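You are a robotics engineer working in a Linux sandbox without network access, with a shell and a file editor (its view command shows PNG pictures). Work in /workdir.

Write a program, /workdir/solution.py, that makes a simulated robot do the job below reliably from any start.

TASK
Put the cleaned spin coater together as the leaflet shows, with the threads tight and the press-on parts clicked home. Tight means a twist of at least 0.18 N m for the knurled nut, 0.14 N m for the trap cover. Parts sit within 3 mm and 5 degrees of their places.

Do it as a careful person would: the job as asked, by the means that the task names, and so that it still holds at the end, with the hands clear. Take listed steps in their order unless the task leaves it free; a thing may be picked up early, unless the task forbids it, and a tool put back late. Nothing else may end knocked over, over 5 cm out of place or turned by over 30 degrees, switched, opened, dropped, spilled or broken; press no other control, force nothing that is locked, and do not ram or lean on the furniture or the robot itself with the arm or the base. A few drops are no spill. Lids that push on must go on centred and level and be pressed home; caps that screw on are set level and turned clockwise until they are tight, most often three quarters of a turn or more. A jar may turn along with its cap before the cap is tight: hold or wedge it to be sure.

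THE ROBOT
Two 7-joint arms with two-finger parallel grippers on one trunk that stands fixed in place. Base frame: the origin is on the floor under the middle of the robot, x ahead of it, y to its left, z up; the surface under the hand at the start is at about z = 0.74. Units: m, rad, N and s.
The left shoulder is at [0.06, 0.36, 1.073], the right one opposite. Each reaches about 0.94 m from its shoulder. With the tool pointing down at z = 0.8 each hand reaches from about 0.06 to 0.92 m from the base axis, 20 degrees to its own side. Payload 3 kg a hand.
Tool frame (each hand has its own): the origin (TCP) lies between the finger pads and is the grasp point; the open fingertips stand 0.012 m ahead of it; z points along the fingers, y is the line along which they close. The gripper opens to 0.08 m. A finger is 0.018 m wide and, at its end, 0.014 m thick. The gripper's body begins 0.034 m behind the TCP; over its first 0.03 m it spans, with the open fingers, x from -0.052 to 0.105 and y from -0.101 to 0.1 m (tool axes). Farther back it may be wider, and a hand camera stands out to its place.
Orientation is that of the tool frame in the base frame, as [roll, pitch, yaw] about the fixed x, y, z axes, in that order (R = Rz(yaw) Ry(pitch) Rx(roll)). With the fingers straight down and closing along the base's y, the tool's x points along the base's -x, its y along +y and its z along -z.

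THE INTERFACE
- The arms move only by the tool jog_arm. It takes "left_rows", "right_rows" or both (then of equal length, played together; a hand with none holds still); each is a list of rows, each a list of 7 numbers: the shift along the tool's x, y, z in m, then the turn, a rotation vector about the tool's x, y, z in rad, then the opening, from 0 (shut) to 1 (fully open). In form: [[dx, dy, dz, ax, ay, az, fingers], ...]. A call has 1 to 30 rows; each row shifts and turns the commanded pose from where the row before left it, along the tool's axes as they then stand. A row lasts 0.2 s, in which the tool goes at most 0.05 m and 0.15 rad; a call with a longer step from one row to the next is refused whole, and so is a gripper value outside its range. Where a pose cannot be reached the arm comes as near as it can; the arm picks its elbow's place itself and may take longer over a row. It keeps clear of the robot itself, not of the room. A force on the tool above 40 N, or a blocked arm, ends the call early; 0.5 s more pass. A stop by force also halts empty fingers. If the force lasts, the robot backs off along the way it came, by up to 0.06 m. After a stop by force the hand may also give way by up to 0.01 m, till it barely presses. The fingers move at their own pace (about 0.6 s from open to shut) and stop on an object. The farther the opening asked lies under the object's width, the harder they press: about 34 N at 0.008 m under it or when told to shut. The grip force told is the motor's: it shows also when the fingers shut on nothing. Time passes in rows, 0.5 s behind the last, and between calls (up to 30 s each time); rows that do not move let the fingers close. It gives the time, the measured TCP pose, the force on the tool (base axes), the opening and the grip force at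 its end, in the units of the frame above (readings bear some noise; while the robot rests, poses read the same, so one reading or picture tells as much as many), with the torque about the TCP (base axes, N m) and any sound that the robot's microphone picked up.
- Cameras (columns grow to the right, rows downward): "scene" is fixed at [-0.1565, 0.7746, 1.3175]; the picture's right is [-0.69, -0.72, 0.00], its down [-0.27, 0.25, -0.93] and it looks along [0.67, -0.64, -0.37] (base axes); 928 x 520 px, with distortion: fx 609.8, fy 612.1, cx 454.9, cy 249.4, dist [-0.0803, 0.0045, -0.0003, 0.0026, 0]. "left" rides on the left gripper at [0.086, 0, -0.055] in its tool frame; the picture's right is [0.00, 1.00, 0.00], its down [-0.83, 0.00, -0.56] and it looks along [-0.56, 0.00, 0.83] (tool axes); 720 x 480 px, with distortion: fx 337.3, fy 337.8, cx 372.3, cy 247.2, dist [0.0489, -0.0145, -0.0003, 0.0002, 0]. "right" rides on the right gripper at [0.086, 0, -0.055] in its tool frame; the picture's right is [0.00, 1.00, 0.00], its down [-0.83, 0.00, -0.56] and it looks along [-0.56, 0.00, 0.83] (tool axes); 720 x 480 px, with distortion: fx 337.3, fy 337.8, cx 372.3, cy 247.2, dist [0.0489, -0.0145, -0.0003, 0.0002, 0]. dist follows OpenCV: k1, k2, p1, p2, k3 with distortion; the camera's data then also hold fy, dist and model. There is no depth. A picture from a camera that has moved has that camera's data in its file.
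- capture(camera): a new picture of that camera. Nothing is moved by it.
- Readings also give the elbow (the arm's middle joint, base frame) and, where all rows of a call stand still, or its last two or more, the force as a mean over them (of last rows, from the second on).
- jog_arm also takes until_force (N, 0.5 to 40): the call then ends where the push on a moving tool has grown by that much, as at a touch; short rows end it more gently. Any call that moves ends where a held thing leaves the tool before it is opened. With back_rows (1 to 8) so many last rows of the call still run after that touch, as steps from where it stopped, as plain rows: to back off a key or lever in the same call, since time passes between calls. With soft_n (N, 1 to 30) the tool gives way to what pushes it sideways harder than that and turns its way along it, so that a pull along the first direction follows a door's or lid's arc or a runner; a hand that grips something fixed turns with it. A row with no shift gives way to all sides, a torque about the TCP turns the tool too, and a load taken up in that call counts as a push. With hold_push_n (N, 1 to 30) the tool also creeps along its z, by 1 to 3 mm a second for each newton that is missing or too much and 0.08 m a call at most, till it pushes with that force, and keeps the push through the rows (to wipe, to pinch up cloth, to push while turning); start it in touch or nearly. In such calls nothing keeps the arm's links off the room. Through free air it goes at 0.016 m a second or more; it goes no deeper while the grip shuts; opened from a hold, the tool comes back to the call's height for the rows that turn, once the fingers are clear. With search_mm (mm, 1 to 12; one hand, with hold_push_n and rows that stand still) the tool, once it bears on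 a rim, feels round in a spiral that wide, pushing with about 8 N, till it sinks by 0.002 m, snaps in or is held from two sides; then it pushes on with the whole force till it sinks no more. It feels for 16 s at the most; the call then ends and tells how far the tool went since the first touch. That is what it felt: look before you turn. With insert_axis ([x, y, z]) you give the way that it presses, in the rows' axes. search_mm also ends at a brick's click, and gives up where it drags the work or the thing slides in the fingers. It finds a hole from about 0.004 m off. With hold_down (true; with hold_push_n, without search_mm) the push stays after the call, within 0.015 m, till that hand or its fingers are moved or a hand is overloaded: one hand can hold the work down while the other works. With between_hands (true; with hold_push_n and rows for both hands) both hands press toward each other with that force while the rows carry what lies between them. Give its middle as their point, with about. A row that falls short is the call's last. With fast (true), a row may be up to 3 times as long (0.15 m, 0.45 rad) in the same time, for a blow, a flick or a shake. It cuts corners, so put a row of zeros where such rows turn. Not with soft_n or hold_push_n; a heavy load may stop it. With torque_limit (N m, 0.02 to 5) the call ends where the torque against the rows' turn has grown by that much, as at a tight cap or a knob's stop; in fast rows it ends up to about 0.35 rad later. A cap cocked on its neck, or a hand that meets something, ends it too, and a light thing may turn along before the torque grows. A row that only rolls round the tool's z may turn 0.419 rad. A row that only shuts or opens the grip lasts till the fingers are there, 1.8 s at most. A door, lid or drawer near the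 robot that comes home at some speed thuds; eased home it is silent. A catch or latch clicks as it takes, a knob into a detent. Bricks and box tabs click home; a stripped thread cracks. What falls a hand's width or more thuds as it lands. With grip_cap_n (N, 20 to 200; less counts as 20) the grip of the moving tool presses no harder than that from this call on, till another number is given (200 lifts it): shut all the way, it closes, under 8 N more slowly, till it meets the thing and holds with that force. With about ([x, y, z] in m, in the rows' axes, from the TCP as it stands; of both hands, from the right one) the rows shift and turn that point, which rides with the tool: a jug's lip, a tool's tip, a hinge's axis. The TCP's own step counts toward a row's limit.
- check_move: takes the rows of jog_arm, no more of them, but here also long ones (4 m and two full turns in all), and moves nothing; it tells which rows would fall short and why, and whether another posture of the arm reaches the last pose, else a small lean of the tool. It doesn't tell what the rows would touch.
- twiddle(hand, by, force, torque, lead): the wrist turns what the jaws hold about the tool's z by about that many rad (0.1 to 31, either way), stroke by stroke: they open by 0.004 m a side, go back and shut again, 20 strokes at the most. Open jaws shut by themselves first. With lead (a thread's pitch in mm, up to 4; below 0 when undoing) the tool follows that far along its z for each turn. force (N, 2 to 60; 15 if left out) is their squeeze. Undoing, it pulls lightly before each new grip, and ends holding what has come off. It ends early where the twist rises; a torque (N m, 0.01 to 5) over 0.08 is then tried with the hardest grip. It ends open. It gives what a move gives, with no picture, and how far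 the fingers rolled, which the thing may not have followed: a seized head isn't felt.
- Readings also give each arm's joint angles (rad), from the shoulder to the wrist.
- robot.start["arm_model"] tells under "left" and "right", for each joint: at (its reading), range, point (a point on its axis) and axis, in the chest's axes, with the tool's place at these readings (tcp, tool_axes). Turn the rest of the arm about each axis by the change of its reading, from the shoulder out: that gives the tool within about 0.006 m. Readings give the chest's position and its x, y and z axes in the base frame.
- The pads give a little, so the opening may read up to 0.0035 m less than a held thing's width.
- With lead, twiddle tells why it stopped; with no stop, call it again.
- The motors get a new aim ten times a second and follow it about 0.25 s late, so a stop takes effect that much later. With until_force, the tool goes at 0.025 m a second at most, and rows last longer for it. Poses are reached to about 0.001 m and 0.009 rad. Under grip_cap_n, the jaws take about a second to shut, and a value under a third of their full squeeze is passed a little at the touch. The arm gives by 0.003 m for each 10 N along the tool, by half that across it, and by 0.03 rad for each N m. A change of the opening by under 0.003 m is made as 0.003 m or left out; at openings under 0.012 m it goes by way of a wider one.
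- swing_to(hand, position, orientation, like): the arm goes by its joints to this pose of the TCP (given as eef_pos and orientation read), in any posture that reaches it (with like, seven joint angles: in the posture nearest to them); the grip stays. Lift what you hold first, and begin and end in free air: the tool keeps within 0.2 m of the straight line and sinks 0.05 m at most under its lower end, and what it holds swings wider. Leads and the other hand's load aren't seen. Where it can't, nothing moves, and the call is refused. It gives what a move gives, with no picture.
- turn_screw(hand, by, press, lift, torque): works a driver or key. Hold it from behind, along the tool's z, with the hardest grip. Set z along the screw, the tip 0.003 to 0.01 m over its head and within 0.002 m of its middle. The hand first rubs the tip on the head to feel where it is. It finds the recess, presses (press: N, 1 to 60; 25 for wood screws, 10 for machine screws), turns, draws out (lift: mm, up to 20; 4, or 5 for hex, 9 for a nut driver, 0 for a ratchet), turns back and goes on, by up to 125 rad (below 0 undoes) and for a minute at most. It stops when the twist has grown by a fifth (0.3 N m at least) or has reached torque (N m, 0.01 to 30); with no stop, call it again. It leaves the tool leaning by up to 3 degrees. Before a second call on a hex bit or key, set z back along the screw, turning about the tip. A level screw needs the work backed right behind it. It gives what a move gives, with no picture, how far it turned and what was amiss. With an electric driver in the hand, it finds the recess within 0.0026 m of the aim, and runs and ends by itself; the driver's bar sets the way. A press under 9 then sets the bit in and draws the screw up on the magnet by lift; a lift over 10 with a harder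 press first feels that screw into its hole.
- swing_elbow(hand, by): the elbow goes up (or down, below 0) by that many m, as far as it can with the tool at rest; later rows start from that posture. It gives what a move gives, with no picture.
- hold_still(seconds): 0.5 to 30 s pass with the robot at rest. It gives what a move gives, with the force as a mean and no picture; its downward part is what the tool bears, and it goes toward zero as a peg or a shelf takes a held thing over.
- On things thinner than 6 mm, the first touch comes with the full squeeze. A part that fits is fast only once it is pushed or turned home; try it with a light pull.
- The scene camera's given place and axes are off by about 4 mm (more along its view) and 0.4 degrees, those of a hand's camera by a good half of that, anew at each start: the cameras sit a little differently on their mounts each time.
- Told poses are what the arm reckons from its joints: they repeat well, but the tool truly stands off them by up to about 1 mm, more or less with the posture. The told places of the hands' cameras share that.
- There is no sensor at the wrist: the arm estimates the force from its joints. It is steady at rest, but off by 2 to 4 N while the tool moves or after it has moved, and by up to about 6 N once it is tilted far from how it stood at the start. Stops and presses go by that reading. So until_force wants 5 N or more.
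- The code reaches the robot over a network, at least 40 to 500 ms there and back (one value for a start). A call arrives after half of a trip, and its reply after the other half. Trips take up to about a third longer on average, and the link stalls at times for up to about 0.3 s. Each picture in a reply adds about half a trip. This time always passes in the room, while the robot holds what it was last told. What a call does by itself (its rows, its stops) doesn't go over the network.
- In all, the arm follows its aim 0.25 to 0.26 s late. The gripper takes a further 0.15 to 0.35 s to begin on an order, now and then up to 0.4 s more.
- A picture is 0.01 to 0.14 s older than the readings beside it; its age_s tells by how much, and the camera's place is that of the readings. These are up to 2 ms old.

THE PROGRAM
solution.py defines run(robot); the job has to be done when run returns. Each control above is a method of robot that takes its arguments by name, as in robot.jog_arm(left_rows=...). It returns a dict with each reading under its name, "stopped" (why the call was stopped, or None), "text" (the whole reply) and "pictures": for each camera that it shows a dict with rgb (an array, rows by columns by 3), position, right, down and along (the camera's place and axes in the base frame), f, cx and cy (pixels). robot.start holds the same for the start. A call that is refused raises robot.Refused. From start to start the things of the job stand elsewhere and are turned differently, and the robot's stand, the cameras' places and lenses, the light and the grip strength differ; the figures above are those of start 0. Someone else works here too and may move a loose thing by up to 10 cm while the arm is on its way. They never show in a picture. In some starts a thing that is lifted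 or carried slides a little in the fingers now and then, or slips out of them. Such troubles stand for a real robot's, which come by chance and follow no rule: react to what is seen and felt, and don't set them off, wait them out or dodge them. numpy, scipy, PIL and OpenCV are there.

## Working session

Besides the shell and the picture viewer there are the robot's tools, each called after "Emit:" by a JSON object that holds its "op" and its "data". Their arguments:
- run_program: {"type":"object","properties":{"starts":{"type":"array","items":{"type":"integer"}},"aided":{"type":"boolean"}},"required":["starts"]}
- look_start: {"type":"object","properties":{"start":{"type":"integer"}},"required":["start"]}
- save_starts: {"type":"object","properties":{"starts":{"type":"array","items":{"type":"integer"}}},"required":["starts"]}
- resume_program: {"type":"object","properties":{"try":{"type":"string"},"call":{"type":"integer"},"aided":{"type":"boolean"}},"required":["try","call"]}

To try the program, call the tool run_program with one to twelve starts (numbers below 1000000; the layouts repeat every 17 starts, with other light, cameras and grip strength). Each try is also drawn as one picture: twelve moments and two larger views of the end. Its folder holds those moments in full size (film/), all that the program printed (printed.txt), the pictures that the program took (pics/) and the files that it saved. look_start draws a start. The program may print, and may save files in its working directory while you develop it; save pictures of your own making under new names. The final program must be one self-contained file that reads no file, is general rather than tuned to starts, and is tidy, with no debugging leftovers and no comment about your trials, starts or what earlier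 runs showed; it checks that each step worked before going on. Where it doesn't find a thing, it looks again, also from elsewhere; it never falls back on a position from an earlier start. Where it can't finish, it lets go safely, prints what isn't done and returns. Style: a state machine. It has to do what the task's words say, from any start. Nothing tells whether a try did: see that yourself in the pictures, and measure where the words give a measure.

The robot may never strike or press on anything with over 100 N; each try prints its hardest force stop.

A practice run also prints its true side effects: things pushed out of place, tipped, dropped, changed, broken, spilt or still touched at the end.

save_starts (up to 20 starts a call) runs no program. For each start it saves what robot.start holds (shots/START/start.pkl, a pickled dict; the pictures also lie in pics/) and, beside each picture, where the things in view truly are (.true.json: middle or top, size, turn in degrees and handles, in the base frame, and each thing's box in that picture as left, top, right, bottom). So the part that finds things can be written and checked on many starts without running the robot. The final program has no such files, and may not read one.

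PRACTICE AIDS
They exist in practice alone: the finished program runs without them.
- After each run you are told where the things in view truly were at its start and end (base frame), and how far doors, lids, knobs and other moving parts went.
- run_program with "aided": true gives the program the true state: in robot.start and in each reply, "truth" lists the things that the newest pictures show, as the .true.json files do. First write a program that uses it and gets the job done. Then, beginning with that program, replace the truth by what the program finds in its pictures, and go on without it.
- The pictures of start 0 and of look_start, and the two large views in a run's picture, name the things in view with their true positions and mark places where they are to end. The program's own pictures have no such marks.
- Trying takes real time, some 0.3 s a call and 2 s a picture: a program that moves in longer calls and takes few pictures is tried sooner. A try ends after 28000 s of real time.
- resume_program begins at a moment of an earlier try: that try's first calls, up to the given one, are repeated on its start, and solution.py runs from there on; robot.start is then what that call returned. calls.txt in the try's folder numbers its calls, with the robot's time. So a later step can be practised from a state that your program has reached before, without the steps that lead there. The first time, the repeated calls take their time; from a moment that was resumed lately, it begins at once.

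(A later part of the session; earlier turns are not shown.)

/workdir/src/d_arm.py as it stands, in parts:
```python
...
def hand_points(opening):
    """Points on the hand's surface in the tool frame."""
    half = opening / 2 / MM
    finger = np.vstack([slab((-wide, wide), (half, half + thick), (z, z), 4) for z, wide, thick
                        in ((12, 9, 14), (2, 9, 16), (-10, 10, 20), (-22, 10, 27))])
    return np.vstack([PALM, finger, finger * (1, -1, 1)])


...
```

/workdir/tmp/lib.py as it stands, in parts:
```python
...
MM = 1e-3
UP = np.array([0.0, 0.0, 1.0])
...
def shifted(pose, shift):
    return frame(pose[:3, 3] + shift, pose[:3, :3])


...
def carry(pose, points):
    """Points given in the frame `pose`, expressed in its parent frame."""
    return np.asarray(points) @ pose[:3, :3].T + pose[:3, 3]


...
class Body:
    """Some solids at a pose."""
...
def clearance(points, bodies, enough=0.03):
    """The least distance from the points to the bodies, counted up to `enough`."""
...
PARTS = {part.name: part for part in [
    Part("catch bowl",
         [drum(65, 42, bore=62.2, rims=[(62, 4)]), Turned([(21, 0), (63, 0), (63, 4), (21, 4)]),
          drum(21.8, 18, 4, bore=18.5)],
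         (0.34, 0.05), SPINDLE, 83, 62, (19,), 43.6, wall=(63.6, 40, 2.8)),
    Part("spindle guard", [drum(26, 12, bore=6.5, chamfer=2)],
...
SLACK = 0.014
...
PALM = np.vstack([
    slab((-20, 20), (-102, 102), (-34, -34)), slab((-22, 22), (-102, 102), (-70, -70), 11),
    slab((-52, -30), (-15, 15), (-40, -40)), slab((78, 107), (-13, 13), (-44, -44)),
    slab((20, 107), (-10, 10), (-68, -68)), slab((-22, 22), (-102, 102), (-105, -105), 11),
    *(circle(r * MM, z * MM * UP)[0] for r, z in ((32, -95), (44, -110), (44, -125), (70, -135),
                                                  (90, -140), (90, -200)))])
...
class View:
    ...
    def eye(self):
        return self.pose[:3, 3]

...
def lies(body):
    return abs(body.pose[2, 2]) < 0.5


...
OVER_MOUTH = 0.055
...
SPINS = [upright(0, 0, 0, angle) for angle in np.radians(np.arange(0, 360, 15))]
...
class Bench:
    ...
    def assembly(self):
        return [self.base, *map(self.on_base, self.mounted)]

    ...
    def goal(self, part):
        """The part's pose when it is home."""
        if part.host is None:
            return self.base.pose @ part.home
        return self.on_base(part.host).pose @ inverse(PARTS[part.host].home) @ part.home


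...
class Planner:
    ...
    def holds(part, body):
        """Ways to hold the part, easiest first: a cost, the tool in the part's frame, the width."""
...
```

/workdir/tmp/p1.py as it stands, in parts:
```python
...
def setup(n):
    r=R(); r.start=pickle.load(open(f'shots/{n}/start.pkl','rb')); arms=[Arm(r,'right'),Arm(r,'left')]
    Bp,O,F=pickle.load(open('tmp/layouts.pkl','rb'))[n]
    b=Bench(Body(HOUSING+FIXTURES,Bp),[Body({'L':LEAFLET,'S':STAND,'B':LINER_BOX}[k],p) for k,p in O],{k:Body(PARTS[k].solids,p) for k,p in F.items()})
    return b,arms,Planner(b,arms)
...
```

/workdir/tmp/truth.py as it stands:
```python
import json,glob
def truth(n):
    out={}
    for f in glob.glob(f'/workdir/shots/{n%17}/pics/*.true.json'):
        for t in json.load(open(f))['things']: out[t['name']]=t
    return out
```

```bash
cd /workdir; cat tmp/p1.py; cat tmp/f6.py; cat mk.sh; tail -50 /tmp/bash_jobs.1000/1e2d228d5493/stdout; cat tmp/dev.py | head -70
```

```text
from dev import *
import sys
class R: pass
def setup(n):
    r=R(); r.start=pickle.load(open(f'shots/{n}/start.pkl','rb')); arms=[Arm(r,'right'),Arm(r,'left')]
    Bp,O,F=pickle.load(open('tmp/layouts.pkl','rb'))[n]
    b=Bench(Body(HOUSING+FIXTURES,Bp),[Body({'L':LEAFLET,'S':STAND,'B':LINER_BOX}[k],p) for k,p in O],{k:Body(PARTS[k].solids,p) for k,p in F.items()})
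    return b,arms,Planner(b,arms)
if __name__=='__main__':
  for n in (map(int,sys.argv[1:]) if sys.argv[1:] else sorted(pickle.load(open('tmp/layouts.pkl','rb')))):
    b,arms,pl=setup(n); act=None; out=[]; t=time.time()
    for k,part in PARTS.items():
        if k in b.loose:
            g=b.goal(part); p=pl.plan(part,g,act); s=k.split()[-1][:4]+k[0]*('chuck' in k)
            if p is None: out.append(s+':NONE')
            else:
                act=p.arm; tool=p.pick.poses[0]; w=pl.placing(act,part,inverse(tool)@b.loose[k].pose,p.width,g); tl=round(np.degrees(np.arcsin(tool[2,0])))
                x='%s%s'%(act.hand[0].upper(),('%+d'%tl if tl else '')+('w' if p.width<.005 else ''))
                if min(p.pick.room,w.room if w else 0)<.0089: x+='(%.0f,%.0f)'%(p.pick.room*1e3,w.room*1e3 if w else -1)
                if part.pitch: x+=str([round(float(q[2]),1) if q else 0 for q in (pl.strokes(a,part,g) for a in arms)])
                if 'resist' in k and w: x+='u%d'%np.degrees(np.arctan2(w.poses[0][2,0],-w.poses[0][2,2]))
                out.append(s+':'+x)
            del b.loose[k]
        b.mounted[k]=part.home
    print(n,'%.0fs'%(time.time()-t),' '.join(out),flush=True)
from dev import *
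import sys
out={}
for run in (sys.argv[1:] or [f'007_start{n}' for n in S7]):
    n=int(run.split('start')[1]); t=time.time(); vs,arms=survey(run); sw=Sweep(vs,(.1,-.9),(1.15,.95)); B=find_base(vs,sw)
    for a in arms.values(): B,s=calibrate(a,[v for v in vs if v.arm is a],B)
    sw=Sweep(vs,(.1,-.9),(1.15,.95)); O=find_surroundings(vs,sw,B); t1=time.time()-t
    F=find_parts(vs,sw,PARTS.values(),[B]+O); tr=truth(n); bad=[]
    for k,p in PARTS.items():
        tn={'lid':'coater lid'}.get(k,k)
        if k not in F: bad.append(k+' MISSING')
        elif tn in tr:
            e=np.linalg.norm(F[k].centre[:2]-tr[tn]['centre'][:2])
            y=heading(F[k].pose) if p.offsets else np.arctan2(-F[k].pose[1,2],-F[k].pose[0,2]) if lies(F[k]) else None
            dy=0 if y is None else np.degrees(wrap(y-np.radians(tr[tn]['yaw'])))
            if e>.005 or abs(dy)>3: bad.append('%s %.0fmm %.0fdeg'%(k,e*1e3,dy))
    print(n,'%.0fs %.0fs'%(t1,time.time()-t),[(b.pose[:2,3].round(2).tolist(),round(np.degrees(heading(b.pose)))) for b in O],bad,flush=True)
    out[n%17]=(B.pose,[(['L','S','B'][[LEAFLET,STAND,LINER_BOX].index(b.solids)],b.pose) for b in O],{k:b.pose for k,b in F.items()})
old=pickle.load(open('tmp/layouts.pkl','rb')) if os.path.exists('tmp/layouts.pkl') else {}
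pickle.dump({**old,**out},open('tmp/layouts.pkl','wb'))
#!/bin/bash
cd /workdir; cat src/[a-z]_*.py > tmp/lib.py
17 17s 37s [([0.86, -0.18], -3), ([0.81, -0.31], 90), ([1.0, 0.48], 92)] []
18 17s 37s [([0.83, 0.05], 0), ([0.76, -0.06], 90), ([0.95, 0.73], 92)] []
20 16s 35s [([0.43, 0.14], -180), ([0.49, 0.21], 90), ([0.3, -0.58], 92)] []
21 17s 39s [([0.83, -0.14], 0), ([0.78, -0.17], 84), ([0.95, 0.58], 92)] []
23 15s 37s [([0.92, -0.04], 0), ([0.86, -0.11], 90), ([1.05, 0.68], 92)] []
25 16s 38s [([0.88, -0.26], 0), ([0.81, -0.31], 90), ([1.0, 0.48], 92)] []
27 17s 38s [([0.83, -0.17], 0), ([0.76, -0.21], 90), ([0.95, 0.58], 92)] []
29 17s 37s [([0.83, -0.09], 0), ([0.76, -0.16], 90), ([0.95, 0.63], 92)] []
30 17s 38s [([0.82, -0.31], -4), ([0.76, -0.36], 90), ([0.95, 0.43], 92)] []
32 17s 39s [([0.82, -0.21], 2), ([0.76, -0.26], 90), ([0.95, 0.53], 92)] []
0 38s bowl:L(9,6) guar:R(9,8) chucl:R adap:L(9,7) ring:NONE lid:L knob:R jar:R(9,8) elem:R(9,8) cap:R(9,8) cove:R[2.2, 1.0] chucs:R-15(9,8) chucm:R(2,2) slee:R+35(9,8) arm:NONE nut:R(9,3)[0.1, 0.1] filt:R(9,4) syri:R+15(9,8)u-75 head:R(9,7)
1 59s bowl:L(9,7) guar:L(9,8) chucl:R adap:R(9,7) ring:NONE lid:L knob:L+15(9,8) jar:L(9,8) elem:L(9,8) cap:L(9,8) cove:L[1.4, 2.0] chucs:R-15(9,8) chucm:R(9,2) slee:R(9,4) arm:L nut:L(9,3)[0.3, 0.1] filt:L(9,4) syri:L+15u-75 head:L(9,7)
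3 32s bowl:R(9,6) guar:R(9,8) chucl:R adap:R+35(9,7) ring:NONE lid:R knob:NONE jar:NONE elem:NONE cap:NONE cove:NONE chucs:R+45(2,7) chucm:NONE slee:R+45 arm:R+15 nut:R+25(9,3)[0, 0] filt:R(9,4) syri:Ru90 head:R+35(9,7)
4 53s bowl:L(9,6) guar:R(9,8) chucl:R adap:L(9,7) ring:NONE lid:L knob:R jar:R(9,8) elem:R(9,8) cap:L(9,8) cove:L[2.2, 0.9] chucs:L-15(9,8) chucm:R-15(9,5) slee:R(9,4) arm:L+15 nut:R-15(9,3)[0.1, 0.1] filt:NONE syri:Ru90 head:R(9,7)
6 40s bowl:L(9,6) guar:R(9,8) chucl:R adap:L-15(9,7) ring:NONE lid:L knob:R+25(9,7) jar:L+15 elem:L(9,8) cap:L(9,8) cove:L+35[0, 2.1] chucs:R-15(9,8) chucm:NONE slee:R(9,4) arm:L nut:L(9,3)[0.1, 0.1] filt:L(9,4) syri:Ru90 head:R(9,7)
8 48s bowl:L(9,6) guar:R(9,8) chucl:R adap:R(9,7) ring:NONE lid:L knob:R jar:R(9,8) elem:R(9,8) cap:R(9,8) cove:R[2.2, 1.0] chucs:R+25(9,6) chucm:R-15(9,5) slee:R+35(9,8) arm:L nut:L(9,3)[0.3, 0.3] filt:L(9,4) syri:Ru90 head:L(9,7)
10 44s bowl:L(9,6) guar:L(9,8) chucl:L adap:L(9,7) ring:NONE lid:L knob:L jar:L(9,8) elem:R(9,8) cap:R(9,8) cove:R[2.2, 0.9] chucs:R-15(9,8) chucm:R-15(9,5) slee:R+35(9,8) arm:L nut:L(9,3)[0.1, 0.1] filt:L(9,4) syri:NONE head:R(9,7)
12 52s bowl:L(9,6) guar:L(9,8) chucl:L+15 adap:R(9,7) ring:NONE lid:L knob:R jar:R(9,8) elem:R(9,8) cap:R(9,8) cove:R[2.2, 1.3] chucs:R-15(9,8) chucm:R(9,2) slee:R+35(9,8) arm:L nut:L(9,3)[0.1, 0.1] filt:L(9,4) syri:NONE head:L(9,7)
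13 59s bowl:R(9,6) guar:R(9,8) chucl:R adap:R-15(9,7) ring:NONE lid:R knob:R jar:R elem:R+15 cap:L(9,8) cove:L+35[0, 0.7] chucs:R+25(9,6) chucm:R-15(9,5) slee:R+35(9,8) arm:L nut:R(9,3)[0.1, 0.3] filt:R(9,4) syri:Ru90 head:R(9,7)
15 49s bowl:L(9,6) guar:R(9,8) chucl:R adap:R(9,7) ring:NONE lid:L knob:L jar:R(9,8) elem:R(9,8) cap:R+15(9,8) cove:R[1.2, 2.2] chucs:R-15(9,8) chucm:R(9,2) slee:R+35(9,8) arm:L nut:R(9,3)[0.3, 0.3] filt:L-15(9,4) syri:NONE head:L(9,7)
from lib import *
import lib,json,glob,os,time,pickle
from truth import truth
np.set_printoptions(suppress=True,precision=2,linewidth=170)
T=.74
_ax=np.array([[0,1,0],[-.827,0,-.562],[-.562,0,.827]]).T
NOM=frame((.086,0,-.055),Rotation.from_matrix(_ax).as_matrix())
class FA:
    def __init__(s,x=np.zeros(6)): s.mount=frame(x[:3],turn(x[3:])); s.opening=.08
A9={"left":FA(np.array([-.16,-.3,-3.35,.8,1.2,-4.6])/1000),"right":FA(np.array([-0.76,2.07,-2.22,-3.33,2.04,-0.17])/1000)}
def V(f,arms=A9,op=.08):
    if ':' in f: r,n=f.split(':'); f=[g for g in glob.glob(f'runs/{r}*/pics/{n}_*.png') if 'scene' not in g][0]
    p=json.load(open(f[:-4]+'.json')); p['rgb']=cv2.imread(f)[:,:,::-1]
    a=arms['left' if 'left' in f else 'right']; a.opening=op
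    a.pose=frame(p['position'],Rotation.from_matrix(np.transpose([p['right'],p['down'],p['along']])).as_matrix())@inverse(NOM)
    v=View(p,a); v.name=os.path.basename(f); return v
def crop(v,pts,size=300,text='',pad=8,mask=False):
    m=(pts.min(0)+pts.max(0))/2; hw=(pts.max(0)-pts.min(0)).max()/2+pad; S=size/2/hw
    M=np.array([[-S,0,size/2+S*m[0]],[0,-S,size/2+S*m[1]]])
    im=cv2.warpAffine(v.image*((.5+.5*v.usable[...,None]) if mask else 1),M,(size,size),flags=cv2.INTER_CUBIC); im=((im/np.percentile(im,99)).clip(0,1)**.6*255).astype('u1')[:,:,::-1].copy()
    for u in pts: 
        x,y=np.round(M@np.r_[u,1]).astype(int); im[max(y-1,0):max(y+1,0),max(x-1,0):max(x+1,0)]=(255,0,0) if im[min(max(y,0),size-1),min(max(x,0),size-1)].sum()>200 else (255,255,0)
    cv2.putText(im,text,(2,12),0,.45,(0,0,255),1); return im
def sheet(ims,cols,out='tmp/a.png'):
    while len(ims)%cols: ims.append(ims[0]*0)
    cv2.imwrite(out,np.vstack([np.hstack(ims[i:i+cols]) for i in range(0,len(ims),cols)]))
def lying(x,y,yaw): return upright(x,y,T+.011,yaw)@frame(rotation=turn((0,-np.pi/2,0)))@frame((0,0,-.037))
def rimfit(vb,r,h,at=(0,0),reach=1.5,free='rh'):
    """vb: list of (view, body, others). refit one rim (mm)."""
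    p=np.array([r,h,*at],float); idx=['rhxy'.index(c) for c in free]
    for it in range(4):
        A=[];b=[];w=[];n=0
        for v,body,oth in vb:
            S=Sight.__new__(Sight); S.view=v
            P0,Tn=circle(r*MM,np.array([*at,h])*MM); sh=v.shows(carry(body.pose,P0),[body,*oth])
            if sh.sum()<4: continue
            rad=np.cross(Tn,UP)[sh]; S.tangents=Tn[sh]; mk=lambda q:(rad*q[0]+np.array([q[2],q[3],q[1]]))*MM
            S.points=mk(p); d=np.linalg.norm(carry(body.pose,S.points[0])-v.eye); f,nn,ww=S.matches(body.pose,max(1.2,round(reach*(1 if it<2 else .6)*MM*337/d*4)/4))
            m=((S.trace(body.pose)[0]-f)*nn).sum(1); J=[]
            for i in idx:
                q=p.copy(); q[i]+=.05; S.points=mk(q); J.append((((S.trace(body.pose)[0]-f)*nn).sum(1)-m)/.05)
            A.append(np.transpose(J)); b.append(m); w.append(ww)
        if not A: return None
        A=np.vstack(A); b=np.concatenate(b); w0=np.concatenate(w); st=np.zeros(len(idx))
        for _ in range(8):
            W=w0**2/(1+((b+A@st)/.5)**2); st=-np.linalg.solve(A.T*W@A+.3*np.eye(len(idx)),A.T*W@b)
        p[idx]+=st
    res=b+A@st
    return p,len(b),w0.mean(),np.sqrt((res**2*w0).sum()/w0.sum()),(w0*(abs(res)<.5)).mean()
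def rimlist(s):
    if not hasattr(s,'section'): return []
    q=(s.rims[0]-s.origin)/MM; return sorted(set(zip(np.hypot(q[:,0],q[:,1]).round(2),q[:,2].round(2))))
def calib(vs,body,others,arm,spreads=(3e-3,3e-3,0,0,0,.02,3e-3,3e-3,4e-3,5e-3,5e-3,5e-3),reaches=(4,2,1.2)):
    for it in range(2):
        S=[Sight(v,body,others) for v in vs]; p=body.pose
        def place(x,s): 
            return s.view.pose@inverse(frame(x[6:9],turn(x[9:])))@inverse(s.view.pose)@nudged(p,x[:6])
        x=fit(S,place,np.array(spreads),reaches); arm.mount=arm.mount@frame(x[6:9],turn(x[9:])); body=Body(body.solids,nudged(p,x[:6]))
    return body,np.r_[arm.mount[:3,3],turn_vector(arm.mount[:3,:3])]*1e3
def survey(run,arms=None):
    arms=arms or {'left':FA(),'right':FA()}
    fs=[f for f in sorted(glob.glob(f'runs/{run}/pics/*.png')) if not os.path.basename(f).startswith('000')]
    return [V(f,arms) for f in fs[:18]],arms
def near(vs,p,k=5):
    ok=[v for v in vs if v.shows(p[None])[0]]
    return sorted(ok,key=lambda v:np.linalg.norm(v.eye-p))[:k]
S7=(17,18,20,21,23,25,27,29,30,32)
```

```bash
cd /workdir; cat > tmp/p2.py <<'EOF'
from p1 import *
def who(points,bodies,names):
    r=sorted((clearance(points,[b],.03)*1e3,n) for b,n in zip(bodies,names))[:3]
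    return [(round(a,1),n) for a,n in r]
b,arms,pl=setup(1)
for k,part in PARTS.items():
    g=b.goal(part)
    if k in b.loose and not lies(b.loose[k]):
        names=['base',*b.mounted]
        cost,tool,w=pl.holds(part,b.loose[k])[0]
        out=[]
        for sp in SPINS[::3]:
            t=g@sp@tool
            out.append(who(carry(t,hand_points(w+SLACK/2)),b.assembly(),names)[0])
        load=Body(part.solids,shifted(g,((part.mouth-part.seat)*MM+OVER_MOUTH)*UP)).skin
        print(k,out,'load',who(load,b.assembly(),names)[0], 'palm-own',round(clearance(carry(tool,PALM),[Body(part.solids,np.eye(4))])*1e3,1))
    b.mounted[k]=part.home
EOF
python3 tmp/p2.py
```

```text
catch bowl [(np.float64(6.5), 'base'), (np.float64(6.5), 'base'), (np.float64(-2.0), 'base'), (np.float64(6.5), 'base'), (np.float64(-3.0), 'base'), (np.float64(6.5), 'base'), (np.float64(-2.0), 'base'), (np.float64(6.5), 'base')] load (30.0, 'base') palm-own 11.0
spindle guard [(np.float64(7.8), 'catch bowl'), (np.float64(7.8), 'catch bowl'), (np.float64(-2.0), 'base'), (np.float64(7.8), 'catch bowl'), (np.float64(-3.0), 'base'), (np.float64(7.8), 'catch bowl'), (np.float64(-2.0), 'base'), (np.float64(7.8), 'catch bowl')] load (30.0, 'base') palm-own 30.0
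large chuck [(np.float64(18.9), 'catch bowl'), (np.float64(18.9), 'catch bowl'), (np.float64(-2.0), 'base'), (np.float64(18.9), 'catch bowl'), (np.float64(-2.4), 'base'), (np.float64(18.9), 'catch bowl'), (np.float64(-2.0), 'base'), (np.float64(18.9), 'catch bowl')] load (30.0, 'base') palm-own 30.0
fragment adapter [(np.float64(7.4), 'large chuck'), (np.float64(7.4), 'large chuck'), (np.float64(-2.0), 'base'), (np.float64(7.4), 'large chuck'), (np.float64(-2.4), 'base'), (np.float64(7.4), 'large chuck'), (np.float64(-2.0), 'base'), (np.float64(7.4), 'large chuck')] load (30.0, 'base') palm-own 30.0
splash ring [(np.float64(0.8), 'fragment adapter'), (np.float64(0.8), 'fragment adapter'), (np.float64(-2.1), 'base'), (np.float64(0.8), 'fragment adapter'), (np.float64(0.8), 'fragment adapter'), (np.float64(0.8), 'fragment adapter'), (np.float64(0.8), 'fragment adapter'), (np.float64(0.8), 'fragment adapter')] load (30.0, 'base') palm-own 30.0
lid [(np.float64(11.9), 'splash ring'), (np.float64(11.9), 'splash ring'), (np.float64(0.2), 'base'), (np.float64(11.9), 'splash ring'), (np.float64(-1.0), 'base'), (np.float64(11.9), 'splash ring'), (np.float64(0.2), 'base'), (np.float64(11.9), 'splash ring')] load (30.0, 'base') palm-own 30.0
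speed knob [(np.float64(0.8), 'base'), (np.float64(-3.4), 'base'), (np.float64(6.0), 'base'), (np.float64(6.0), 'base'), (np.float64(0.8), 'base'), (np.float64(-3.4), 'base'), (np.float64(6.0), 'base'), (np.float64(-3.5), 'base')] load (30.0, 'base') palm-own 30.0
waste jar [(np.float64(-2.6), 'base'), (np.float64(7.8), 'base'), (np.float64(-2.7), 'base'), (np.float64(7.8), 'base'), (np.float64(5.1), 'speed knob'), (np.float64(7.8), 'base'), (np.float64(-2.7), 'base'), (np.float64(7.8), 'base')] load (30.0, 'base') palm-own 16.0
bronze element [(np.float64(7.6), 'base'), (np.float64(-3.1), 'base'), (np.float64(7.6), 'base'), (np.float64(-3.8), 'base'), (np.float64(7.6), 'base'), (np.float64(7.6), 'base'), (np.float64(7.6), 'base'), (np.float64(-3.8), 'base')] load (30.0, 'base') palm-own 30.0
vent cap [(np.float64(-1.0), 'base'), (np.float64(7.6), 'waste jar'), (np.float64(-2.7), 'base'), (np.float64(7.6), 'waste jar'), (np.float64(6.0), 'base'), (np.float64(7.6), 'waste jar'), (np.float64(-2.7), 'base'), (np.float64(7.6), 'waste jar')] load (30.0, 'base') palm-own 29.7
trap cover [(np.float64(7.8), 'vent cap'), (np.float64(-3.1), 'base'), (np.float64(13.1), 'bronze element'), (np.float64(-3.8), 'base'), (np.float64(7.8), 'vent cap'), (np.float64(13.1), 'bronze element'), (np.float64(13.1), 'bronze element'), (np.float64(-3.8), 'base')] load (30.0, 'base') palm-own 30.0
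small chuck [(np.float64(-2.1), 'base'), (np.float64(-3.8), 'fragment adapter'), (np.float64(-2.4), 'splash ring'), (np.float64(-1.2), 'vent cap'), (np.float64(-2.1), 'base'), (np.float64(-3.8), 'fragment adapter'), (np.float64(-4.4), 'base'), (np.float64(-1.8), 'splash ring')] load (30.0, 'base') palm-own 30.0
medium chuck [(np.float64(-2.1), 'base'), (np.float64(-2.2), 'vent cap'), (np.float64(-3.6), 'base'), (np.float64(-4.8), 'fragment adapter'), (np.float64(-2.1), 'base'), (np.float64(-2.2), 'vent cap'), (np.float64(-2.3), 'splash ring'), (np.float64(-4.8), 'fragment adapter')] load (30.0, 'base') palm-own 30.0
post sleeve [(np.float64(3.6), 'base'), (np.float64(3.6), 'base'), (np.float64(3.6), 'base'), (np.float64(3.6), 'base'), (np.float64(3.6), 'base'), (np.float64(3.6), 'base'), (np.float64(3.6), 'base'), (np.float64(3.6), 'base')] load (30.0, 'base') palm-own 30.0
dispense arm [(np.float64(11.3), 'post sleeve'), (np.float64(11.3), 'post sleeve'), (np.float64(11.3), 'post sleeve'), (np.float64(11.3), 'post sleeve'), (np.float64(11.3), 'post sleeve'), (np.float64(11.3), 'post sleeve'), (np.float64(11.3), 'post sleeve'), (np.float64(11.3), 'post sleeve')] load (30.0, 'base') palm-own 30.0
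knurled nut [(np.float64(3.4), 'dispense arm'), (np.float64(2.0), 'dispense arm'), (np.float64(2.0), 'dispense arm'), (np.float64(2.0), 'dispense arm'), (np.float64(3.4), 'dispense arm'), (np.float64(2.0), 'dispense arm'), (np.float64(2.0), 'dispense arm'), (np.float64(2.0), 'dispense arm')] load (30.0, 'base') palm-own 30.0
syringe filter [(np.float64(4.5), 'dispense arm'), (np.float64(-2.0), 'dispense arm'), (np.float64(-2.0), 'dispense arm'), (np.float64(-2.0), 'dispense arm'), (np.float64(4.5), 'dispense arm'), (np.float64(-2.0), 'dispense arm'), (np.float64(-2.0), 'dispense arm'), (np.float64(-2.0), 'dispense arm')] load (30.0, 'base') palm-own 26.0
syringe head [(np.float64(7.1), 'resist syringe'), (np.float64(7.1), 'resist syringe'), (np.float64(7.1), 'resist syringe'), (np.float64(7.1), 'resist syringe'), (np.float64(7.1), 'resist syringe'), (np.float64(7.1), 'resist syringe'), (np.float64(7.1), 'resist syringe'), (np.float64(7.1), 'resist syringe')] load (30.0, 'base') palm-own 25.6
```

```bash
cd /workdir; cat solution.py | tail -60; ls runs; tail -30 runs/011*/printed.txt | cut -c1-220; cat tmp/truth.py
```

```text
        return s.A[h]
    def pick(s,h,name,v=False):
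        a=s.use(h); xy,_,gh,op,*_=P[name]; off=.04375*(name=='ring')
        g,q,c=s.best(a,name,s.B[name].pose[:2,3],T+gh*MM,op*MM,off); print('==',name,h,'pick clearance',round(c*1e3,1),'q',q)
        a.asked=op*MM; s.travel(a,shifted(g,.04*UP),q); s.settle(a,shifted(g,.04*UP),v); s.r.capture(camera=h)
        s.tr(a,shifted(g,.015*UP),until_force=10); s.settle(a,shifted(g,.015*UP),v); s.tr(a,g,until_force=10); s.settle(a,g,v); a.set_opening(0); s.log(a,'grip'); s.r.capture(camera=h)
        a.move(shifted(g,.05*UP),step=.02); return a
    def hover(s,a,name,d=(0,0),v=False,pref=0):
        _,_,gh,op,at,h1,h0=P[name]; off=.04375*(name=='ring'); s.xy=carry(s.base,np.r_[np.add(at,d),0]*MM)[:2]
        g,q,c=s.best(a,name,s.xy,T+(h0+7+gh)*MM,a.opening+.008,off,pref); print('place clearance',round(c*1e3,1),'q',q)
        s.top=shifted(g,(h1-h0-7)*MM*UP); s.low=shifted(g,-7*MM*UP)
        s.travel(a,shifted(s.top,.03*UP),q,z=max(1.06,s.top[2,3]+.04)); s.settle(a,shifted(s.top,.03*UP),v); s.r.capture(camera=a.hand); s.tr(a,shifted(s.top,.015*UP)); s.settle(a,shifted(s.top,.015*UP),v); s.tr(a,s.top); s.settle(a,s.top,v); s.log(a,'top')
    def lower(s,a,name):
        s.tr(a,s.low,until_force=7,step=.004); s.log(a,'touch foot=%.1f'%((a.pose[2,3]-T)*1e3-P[name][2]))
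    def push(s,a,name,n,**kw):
        a.wait(10,hold_push_n=n,**kw); s.log(a,'push%d foot=%.1f'%(n,(a.pose[2,3]-T)*1e3-P[name][2]))
    def release(s,a,name):
        a.set_opening(a.opening+.010); s.log(a,'open foot=%.1f'%((a.pose[2,3]-T)*1e3-P[name][2]))
        s.B[name].pose=upright(*s.xy,a.pose[2,3]-P[name][2]*MM); a.move(shifted(a.pose,.04*UP),step=.02); s.r.capture(camera=a.hand)
    def simple(s,h,name,v=False,n=25):
        a=s.pick(h,name,v); s.hover(a,name,v=v); s.lower(a,name); s.push(a,name,10); s.push(a,name,n); s.release(a,name)
    def placed(s,**k):
        for n,h in k.items(): s.B[n].pose=upright(*carry(s.base,np.r_[P[n][4],0]*MM)[:2],T+h*MM)
    def tr(s,a,goal,**k): return a.move(frame(goal[:3,3],a.pose[:3,:3]),**k)
def run(robot):
    x=X(robot); x.placed(bowl=62,guard=75.3,large=95.6,adapter=114.5,ring=97.8,lid=131,knob=64.5,jar=62.8,bronze=71,cap=104.5,cover=63,small=63,medium=63,sleeve=113)
    a=x.use('left'); a.asked=.045; p=upright(.422,.325,T,np.radians(62)); g=p@frame((.045,0,.014),DOWN); x.travel(a,shifted(g,.04*UP)); robot.capture(camera='left'); x.tr(a,g,until_force=10); a.set_opening(0); x.log(a,'grip arm'); robot.capture(camera='left')
    if a.opening<.02: return
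    a.move(shifted(g,.05*UP),step=.02); g=x.base@frame((-.0055+.045,0,.208+.014),DOWN); x.travel(a,shifted(g,.03*UP)); robot.capture(camera='left'); x.tr(a,shifted(g,.015*UP)); x.settle(a,shifted(g,.015*UP),1); x.tr(a,g); x.settle(a,g,1)
    x.tr(a,shifted(g,-.042*UP),until_force=7,step=.004); x.log(a,'arm touch')
    if a.pose[2,3]>T+.188: a.wait(10,hold_push_n=12,search_mm=5); x.log(a,'search')
    a.wait(10,hold_push_n=12); x.log(a,'arm push'); a.set_opening(.04); a.move(shifted(a.pose,.04*UP)); robot.capture(camera='left')
    x.B['arm'].pose=x.base@frame((-.0055,0,.171))
    a=x.pick('right','nut'); x.hover(a,'nut'); x.lower(a,'nut'); x.push(a,'nut',10,search_mm=4)
    done=0
    for k in range(14):
        room=a.reading["right joints allow a turn about the tool's z of"]; here=a.pose
        if k: a.set_opening(.036); n=int((-room[1]-.5)/.41); a.play([[0,0,0,0,0,-.41]]*n); x.tr(a,frame((*x.xy,here[2,3]))); a.set_opening(0)
        room=a.reading["right joints allow a turn about the tool's z of"]; n=min(int((room[0]-.5)/.4),int((35.5-done)/.4)); done+=n*.4
        st=a.play([[0,0,0,0,0,.4]]*n,torque_limit=.5); x.log(a,'stroke %.2f'%(n*.4))
        if st or done>35: break
    a.set_opening(.036); room=a.reading["right joints allow a turn about the tool's z of"]; n=int((-room[1]-.5)/.41); a.play([[0,0,0,0,0,-.41]]*n); x.tr(a,frame((*x.xy,T+.201))); a.set_opening(0)
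    out=[]
    for k in range(40):
        a.play([[0,0,0,0,0,.1]]); out.append(a.told('torque')[2])
        if a.reading.get('heard'): print(k,a.reading['heard'])
        if out[-1]>.6: break
    print(np.array(out))
    a.set_opening(.04); x.log(a,'open'); a.move(shifted(a.pose,.04*UP)); robot.capture(camera='right'); x.B['nut'].pose=x.base@frame((.047,0,.187))
    a=x.pick('right','filter'); x.hover(a,'filter'); x.lower(a,'filter'); x.push(a,'filter',10); x.push(a,'filter',25); x.release(a,'filter')
    # syringe: tip toward +y
    a.asked=.036; g=frame((.669,-.209-.008,T+.0135),tool_axes(np.radians(87))); x.travel(a,shifted(g,.04*UP)); robot.capture(camera='right'); x.tr(a,g,until_force=10); a.set_opening(0); x.log(a,'grip syr'); robot.capture(camera='right')
    a.move(shifted(g,.05*UP),step=.02)
    sp=carry(x.base,(-.058,0,0)); R=tool_axes(np.radians(120-180),np.pi/2); g=frame((*sp[:2],T+.255),R); g=shifted(g,-.0025*R[:,2])
    print(a.postures([g])); x.travel(a,shifted(g,.03*UP),z=1.08); x.log(a,'horizontal'); print(a.told('joint angles')); x.settle(a,shifted(g,.03*UP),1); robot.capture(camera='right'); robot.capture(camera='scene')
    x.tr(a,g); x.settle(a,g,1); robot.capture(camera='right')
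    x.tr(a,shifted(g,-.025*UP),until_force=7,step=.003); x.log(a,'syr touch'); robot.capture(camera='right')
    a.wait(10,hold_push_n=22,search_mm=4,insert_axis=[-1,0,0]); x.log(a,'syr search'); x.tr(a,shifted(a.pose,-.008*UP),until_force=25,step=.002); x.log(a,'syr press'); robot.capture(camera='right')
    a.set_opening(.04); a.move(a.pose@frame((0,0,-.05))); robot.capture(camera='right'); x.travel(a,frame((.55,-.1,1.1),DOWN),z=1.12); print(a.told('joint angles'))
    a=x.pick('right','head'); x.hover(a,'head'); x.lower(a,'head'); x.push(a,'head',8); x.push(a,'head',25); x.release(a,'head'); x.park(a)
002_start1
003_start9
004_start9
005_start9
006_start9
007_start17
007_start18
007_start20
007_start21
007_start23
007_start25
007_start27
007_start29
007_start30
007_start32
008_start9
009_start9
010_start9
011_start9
012_start9
013_start9
   err [ 0.12  0.19 -0.8 ] [-3.59  2.    0.01]
   err [ 0.14 -0.04  0.8 ] [-3.59  2.    0.01]
   err [ 0.14 -0.04 -0.1 ] [-3.59  2.    0.01]
grip t=837 h=14.1 xy=[334.66  30.46] F=[-0.8  0.5 -0.8] M=[-0.07 -0.12  0.19] open=25.9 gf=43 stop=None {}
place clearance 1.9 q [ 0.72  0.58 -0.    1.6   0.    0.97 -0.85]
   err [-0.97  1.63  0.3 ] [5.59 0.01 3.2 ]
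   err [0.43 0.13 1.1 ] [3.59 2.01 3.2 ]
   err [-1.07 -0.07 -1.  ] [5.59 0.01 3.2 ]
top t=846 h=223.0 xy=[45.93  0.12] F=[ 0.1  1.  -0.6] M=[-0.18 -0.06  0.24] open=25.9 gf=43 stop=None {}
touch foot=202.6 t=848 h=216.6 xy=[46.93  0.07] F=[-0.9  1.1  0.4] M=[-0.3   0.01  0.15] open=25.9 gf=43 stop=stopped in row 4 (right hand): the force on the tool changed by as much as was asked; the commanded  {}
yaw -1.57 t=848 h=216.6 xy=[46.93  0.07] F=[-0.9  1.1  0.4] M=[-0.3   0.01  0.15] open=25.9 gf=43 stop=stopped in row 4 (right hand): the force on the tool changed by as much as was asked; the commanded  {}
twiddle yaw -2.57 t=854 h=216.8 xy=[46.64  0.39] F=[-0.5  0.  -0.2] M=[-0.12 -0.09  0.14] open=41.2 gf=0 stop=None {'fingers rolled': 0.995, 'strokes': 1}
twiddle yaw -2.96 t=872 h=215.9 xy=[47.36 -1.25] F=[-0.2  0.9  0.4] M=[-0.26 -0.1   0.22] open=40.1 gf=0 stop=None {'fingers rolled': 2.496, 'strokes': 3}
twiddle yaw -2.40 t=924 h=213.7 xy=[47.   -0.53] F=[-1.4 -0.4  0.5] M=[-0.08 -0.2   0.13] open=39.2 gf=0 stop=None {'fingers rolled': 12.008, 'strokes': 5}
twiddle yaw -1.83 t=977 h=211.1 xy=[47.76 -1.27] F=[-1.   0.   0.3] M=[-0.19 -0.05  0.11] open=39.2 gf=0 stop=None {'fingers rolled': 12.008, 'strokes': 6}
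twiddle yaw -3.10 t=1030 h=209.3 xy=[47.46 -1.35] F=[-1.2  0.5  0. ] M=[-0.24  0.01  0.19] open=39.2 gf=0 stop=the twist at the wrist rose to the torque asked for {'fingers rolled': 11.519, 'strokes': 6}
== filter right pick clearance 14.9 q [ 0.1   0.92 -0.    1.44  0.    0.77 -0.25]
   err [ 0.89 -0.1  -0.4 ] [1.59 2.   1.47]
   err [-0.44 -0.26 -0.3 ] [1.59 2.   3.47]
   err [-0.23  0.34 -0.4 ] [1.59 2.   3.47]
grip t=1042 h=33.6 xy=[439.48 173.81] F=[-1.5  1.  -0.2] M=[-0.25 -0.03  0.27] open=28.6 gf=43 stop=None {}
place clearance 3.4 q [ 0.83  0.84 -0.    1.16  0.    1.14 -0.74]
   err [ 2.4  3.5 -3.4] [ 5.59 -5.01 -1.78]
   err [-0.4 -0.2 -0.1] [ 3.59 -4.   -1.79]
   err [ 0.3 -0.3  1.1] [ 3.59 -4.   -1.79]
top t=1052 h=227.9 xy=[-57.69   0.28] F=[-0.3  0.9  0.2] M=[-0.19 -0.06  0.18] open=28.6 gf=43 stop=None {}
touch foot=149.9 t=1055 h=183.9 xy=[-57.69   0.19] F=[-1.1  1.  -0.5] M=[-0.28 -0.11  0.22] open=28.6 gf=43 stop=None {}
push10 foot=135.8 t=1058 h=169.8 xy=[-58.67   0.63] F=[-2.3 -0.7  9.6] M=[-0.39 -0.14  0.34] open=28.6 gf=43 stop=None {}
push25 foot=135.5 t=1061 h=169.5 xy=[-58.86   0.74] F=[-6.3 -3.8 25.5] M=[-0.46  0.02  0.37] open=28.6 gf=43 stop=None {}
open foot=136.5 t=1063 h=170.5 xy=[-58.84   1.24] F=[-1.8  1.  -0.9] M=[-0.25 -0.16  0.24] open=38.5 gf=0 stop=None {}
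import json,glob
def truth(n):
    out={}
    for f in glob.glob(f'/workdir/shots/{n%17}/pics/*.true.json'):
        for t in json.load(open(f))['things']: out[t['name']]=t
    return out
```

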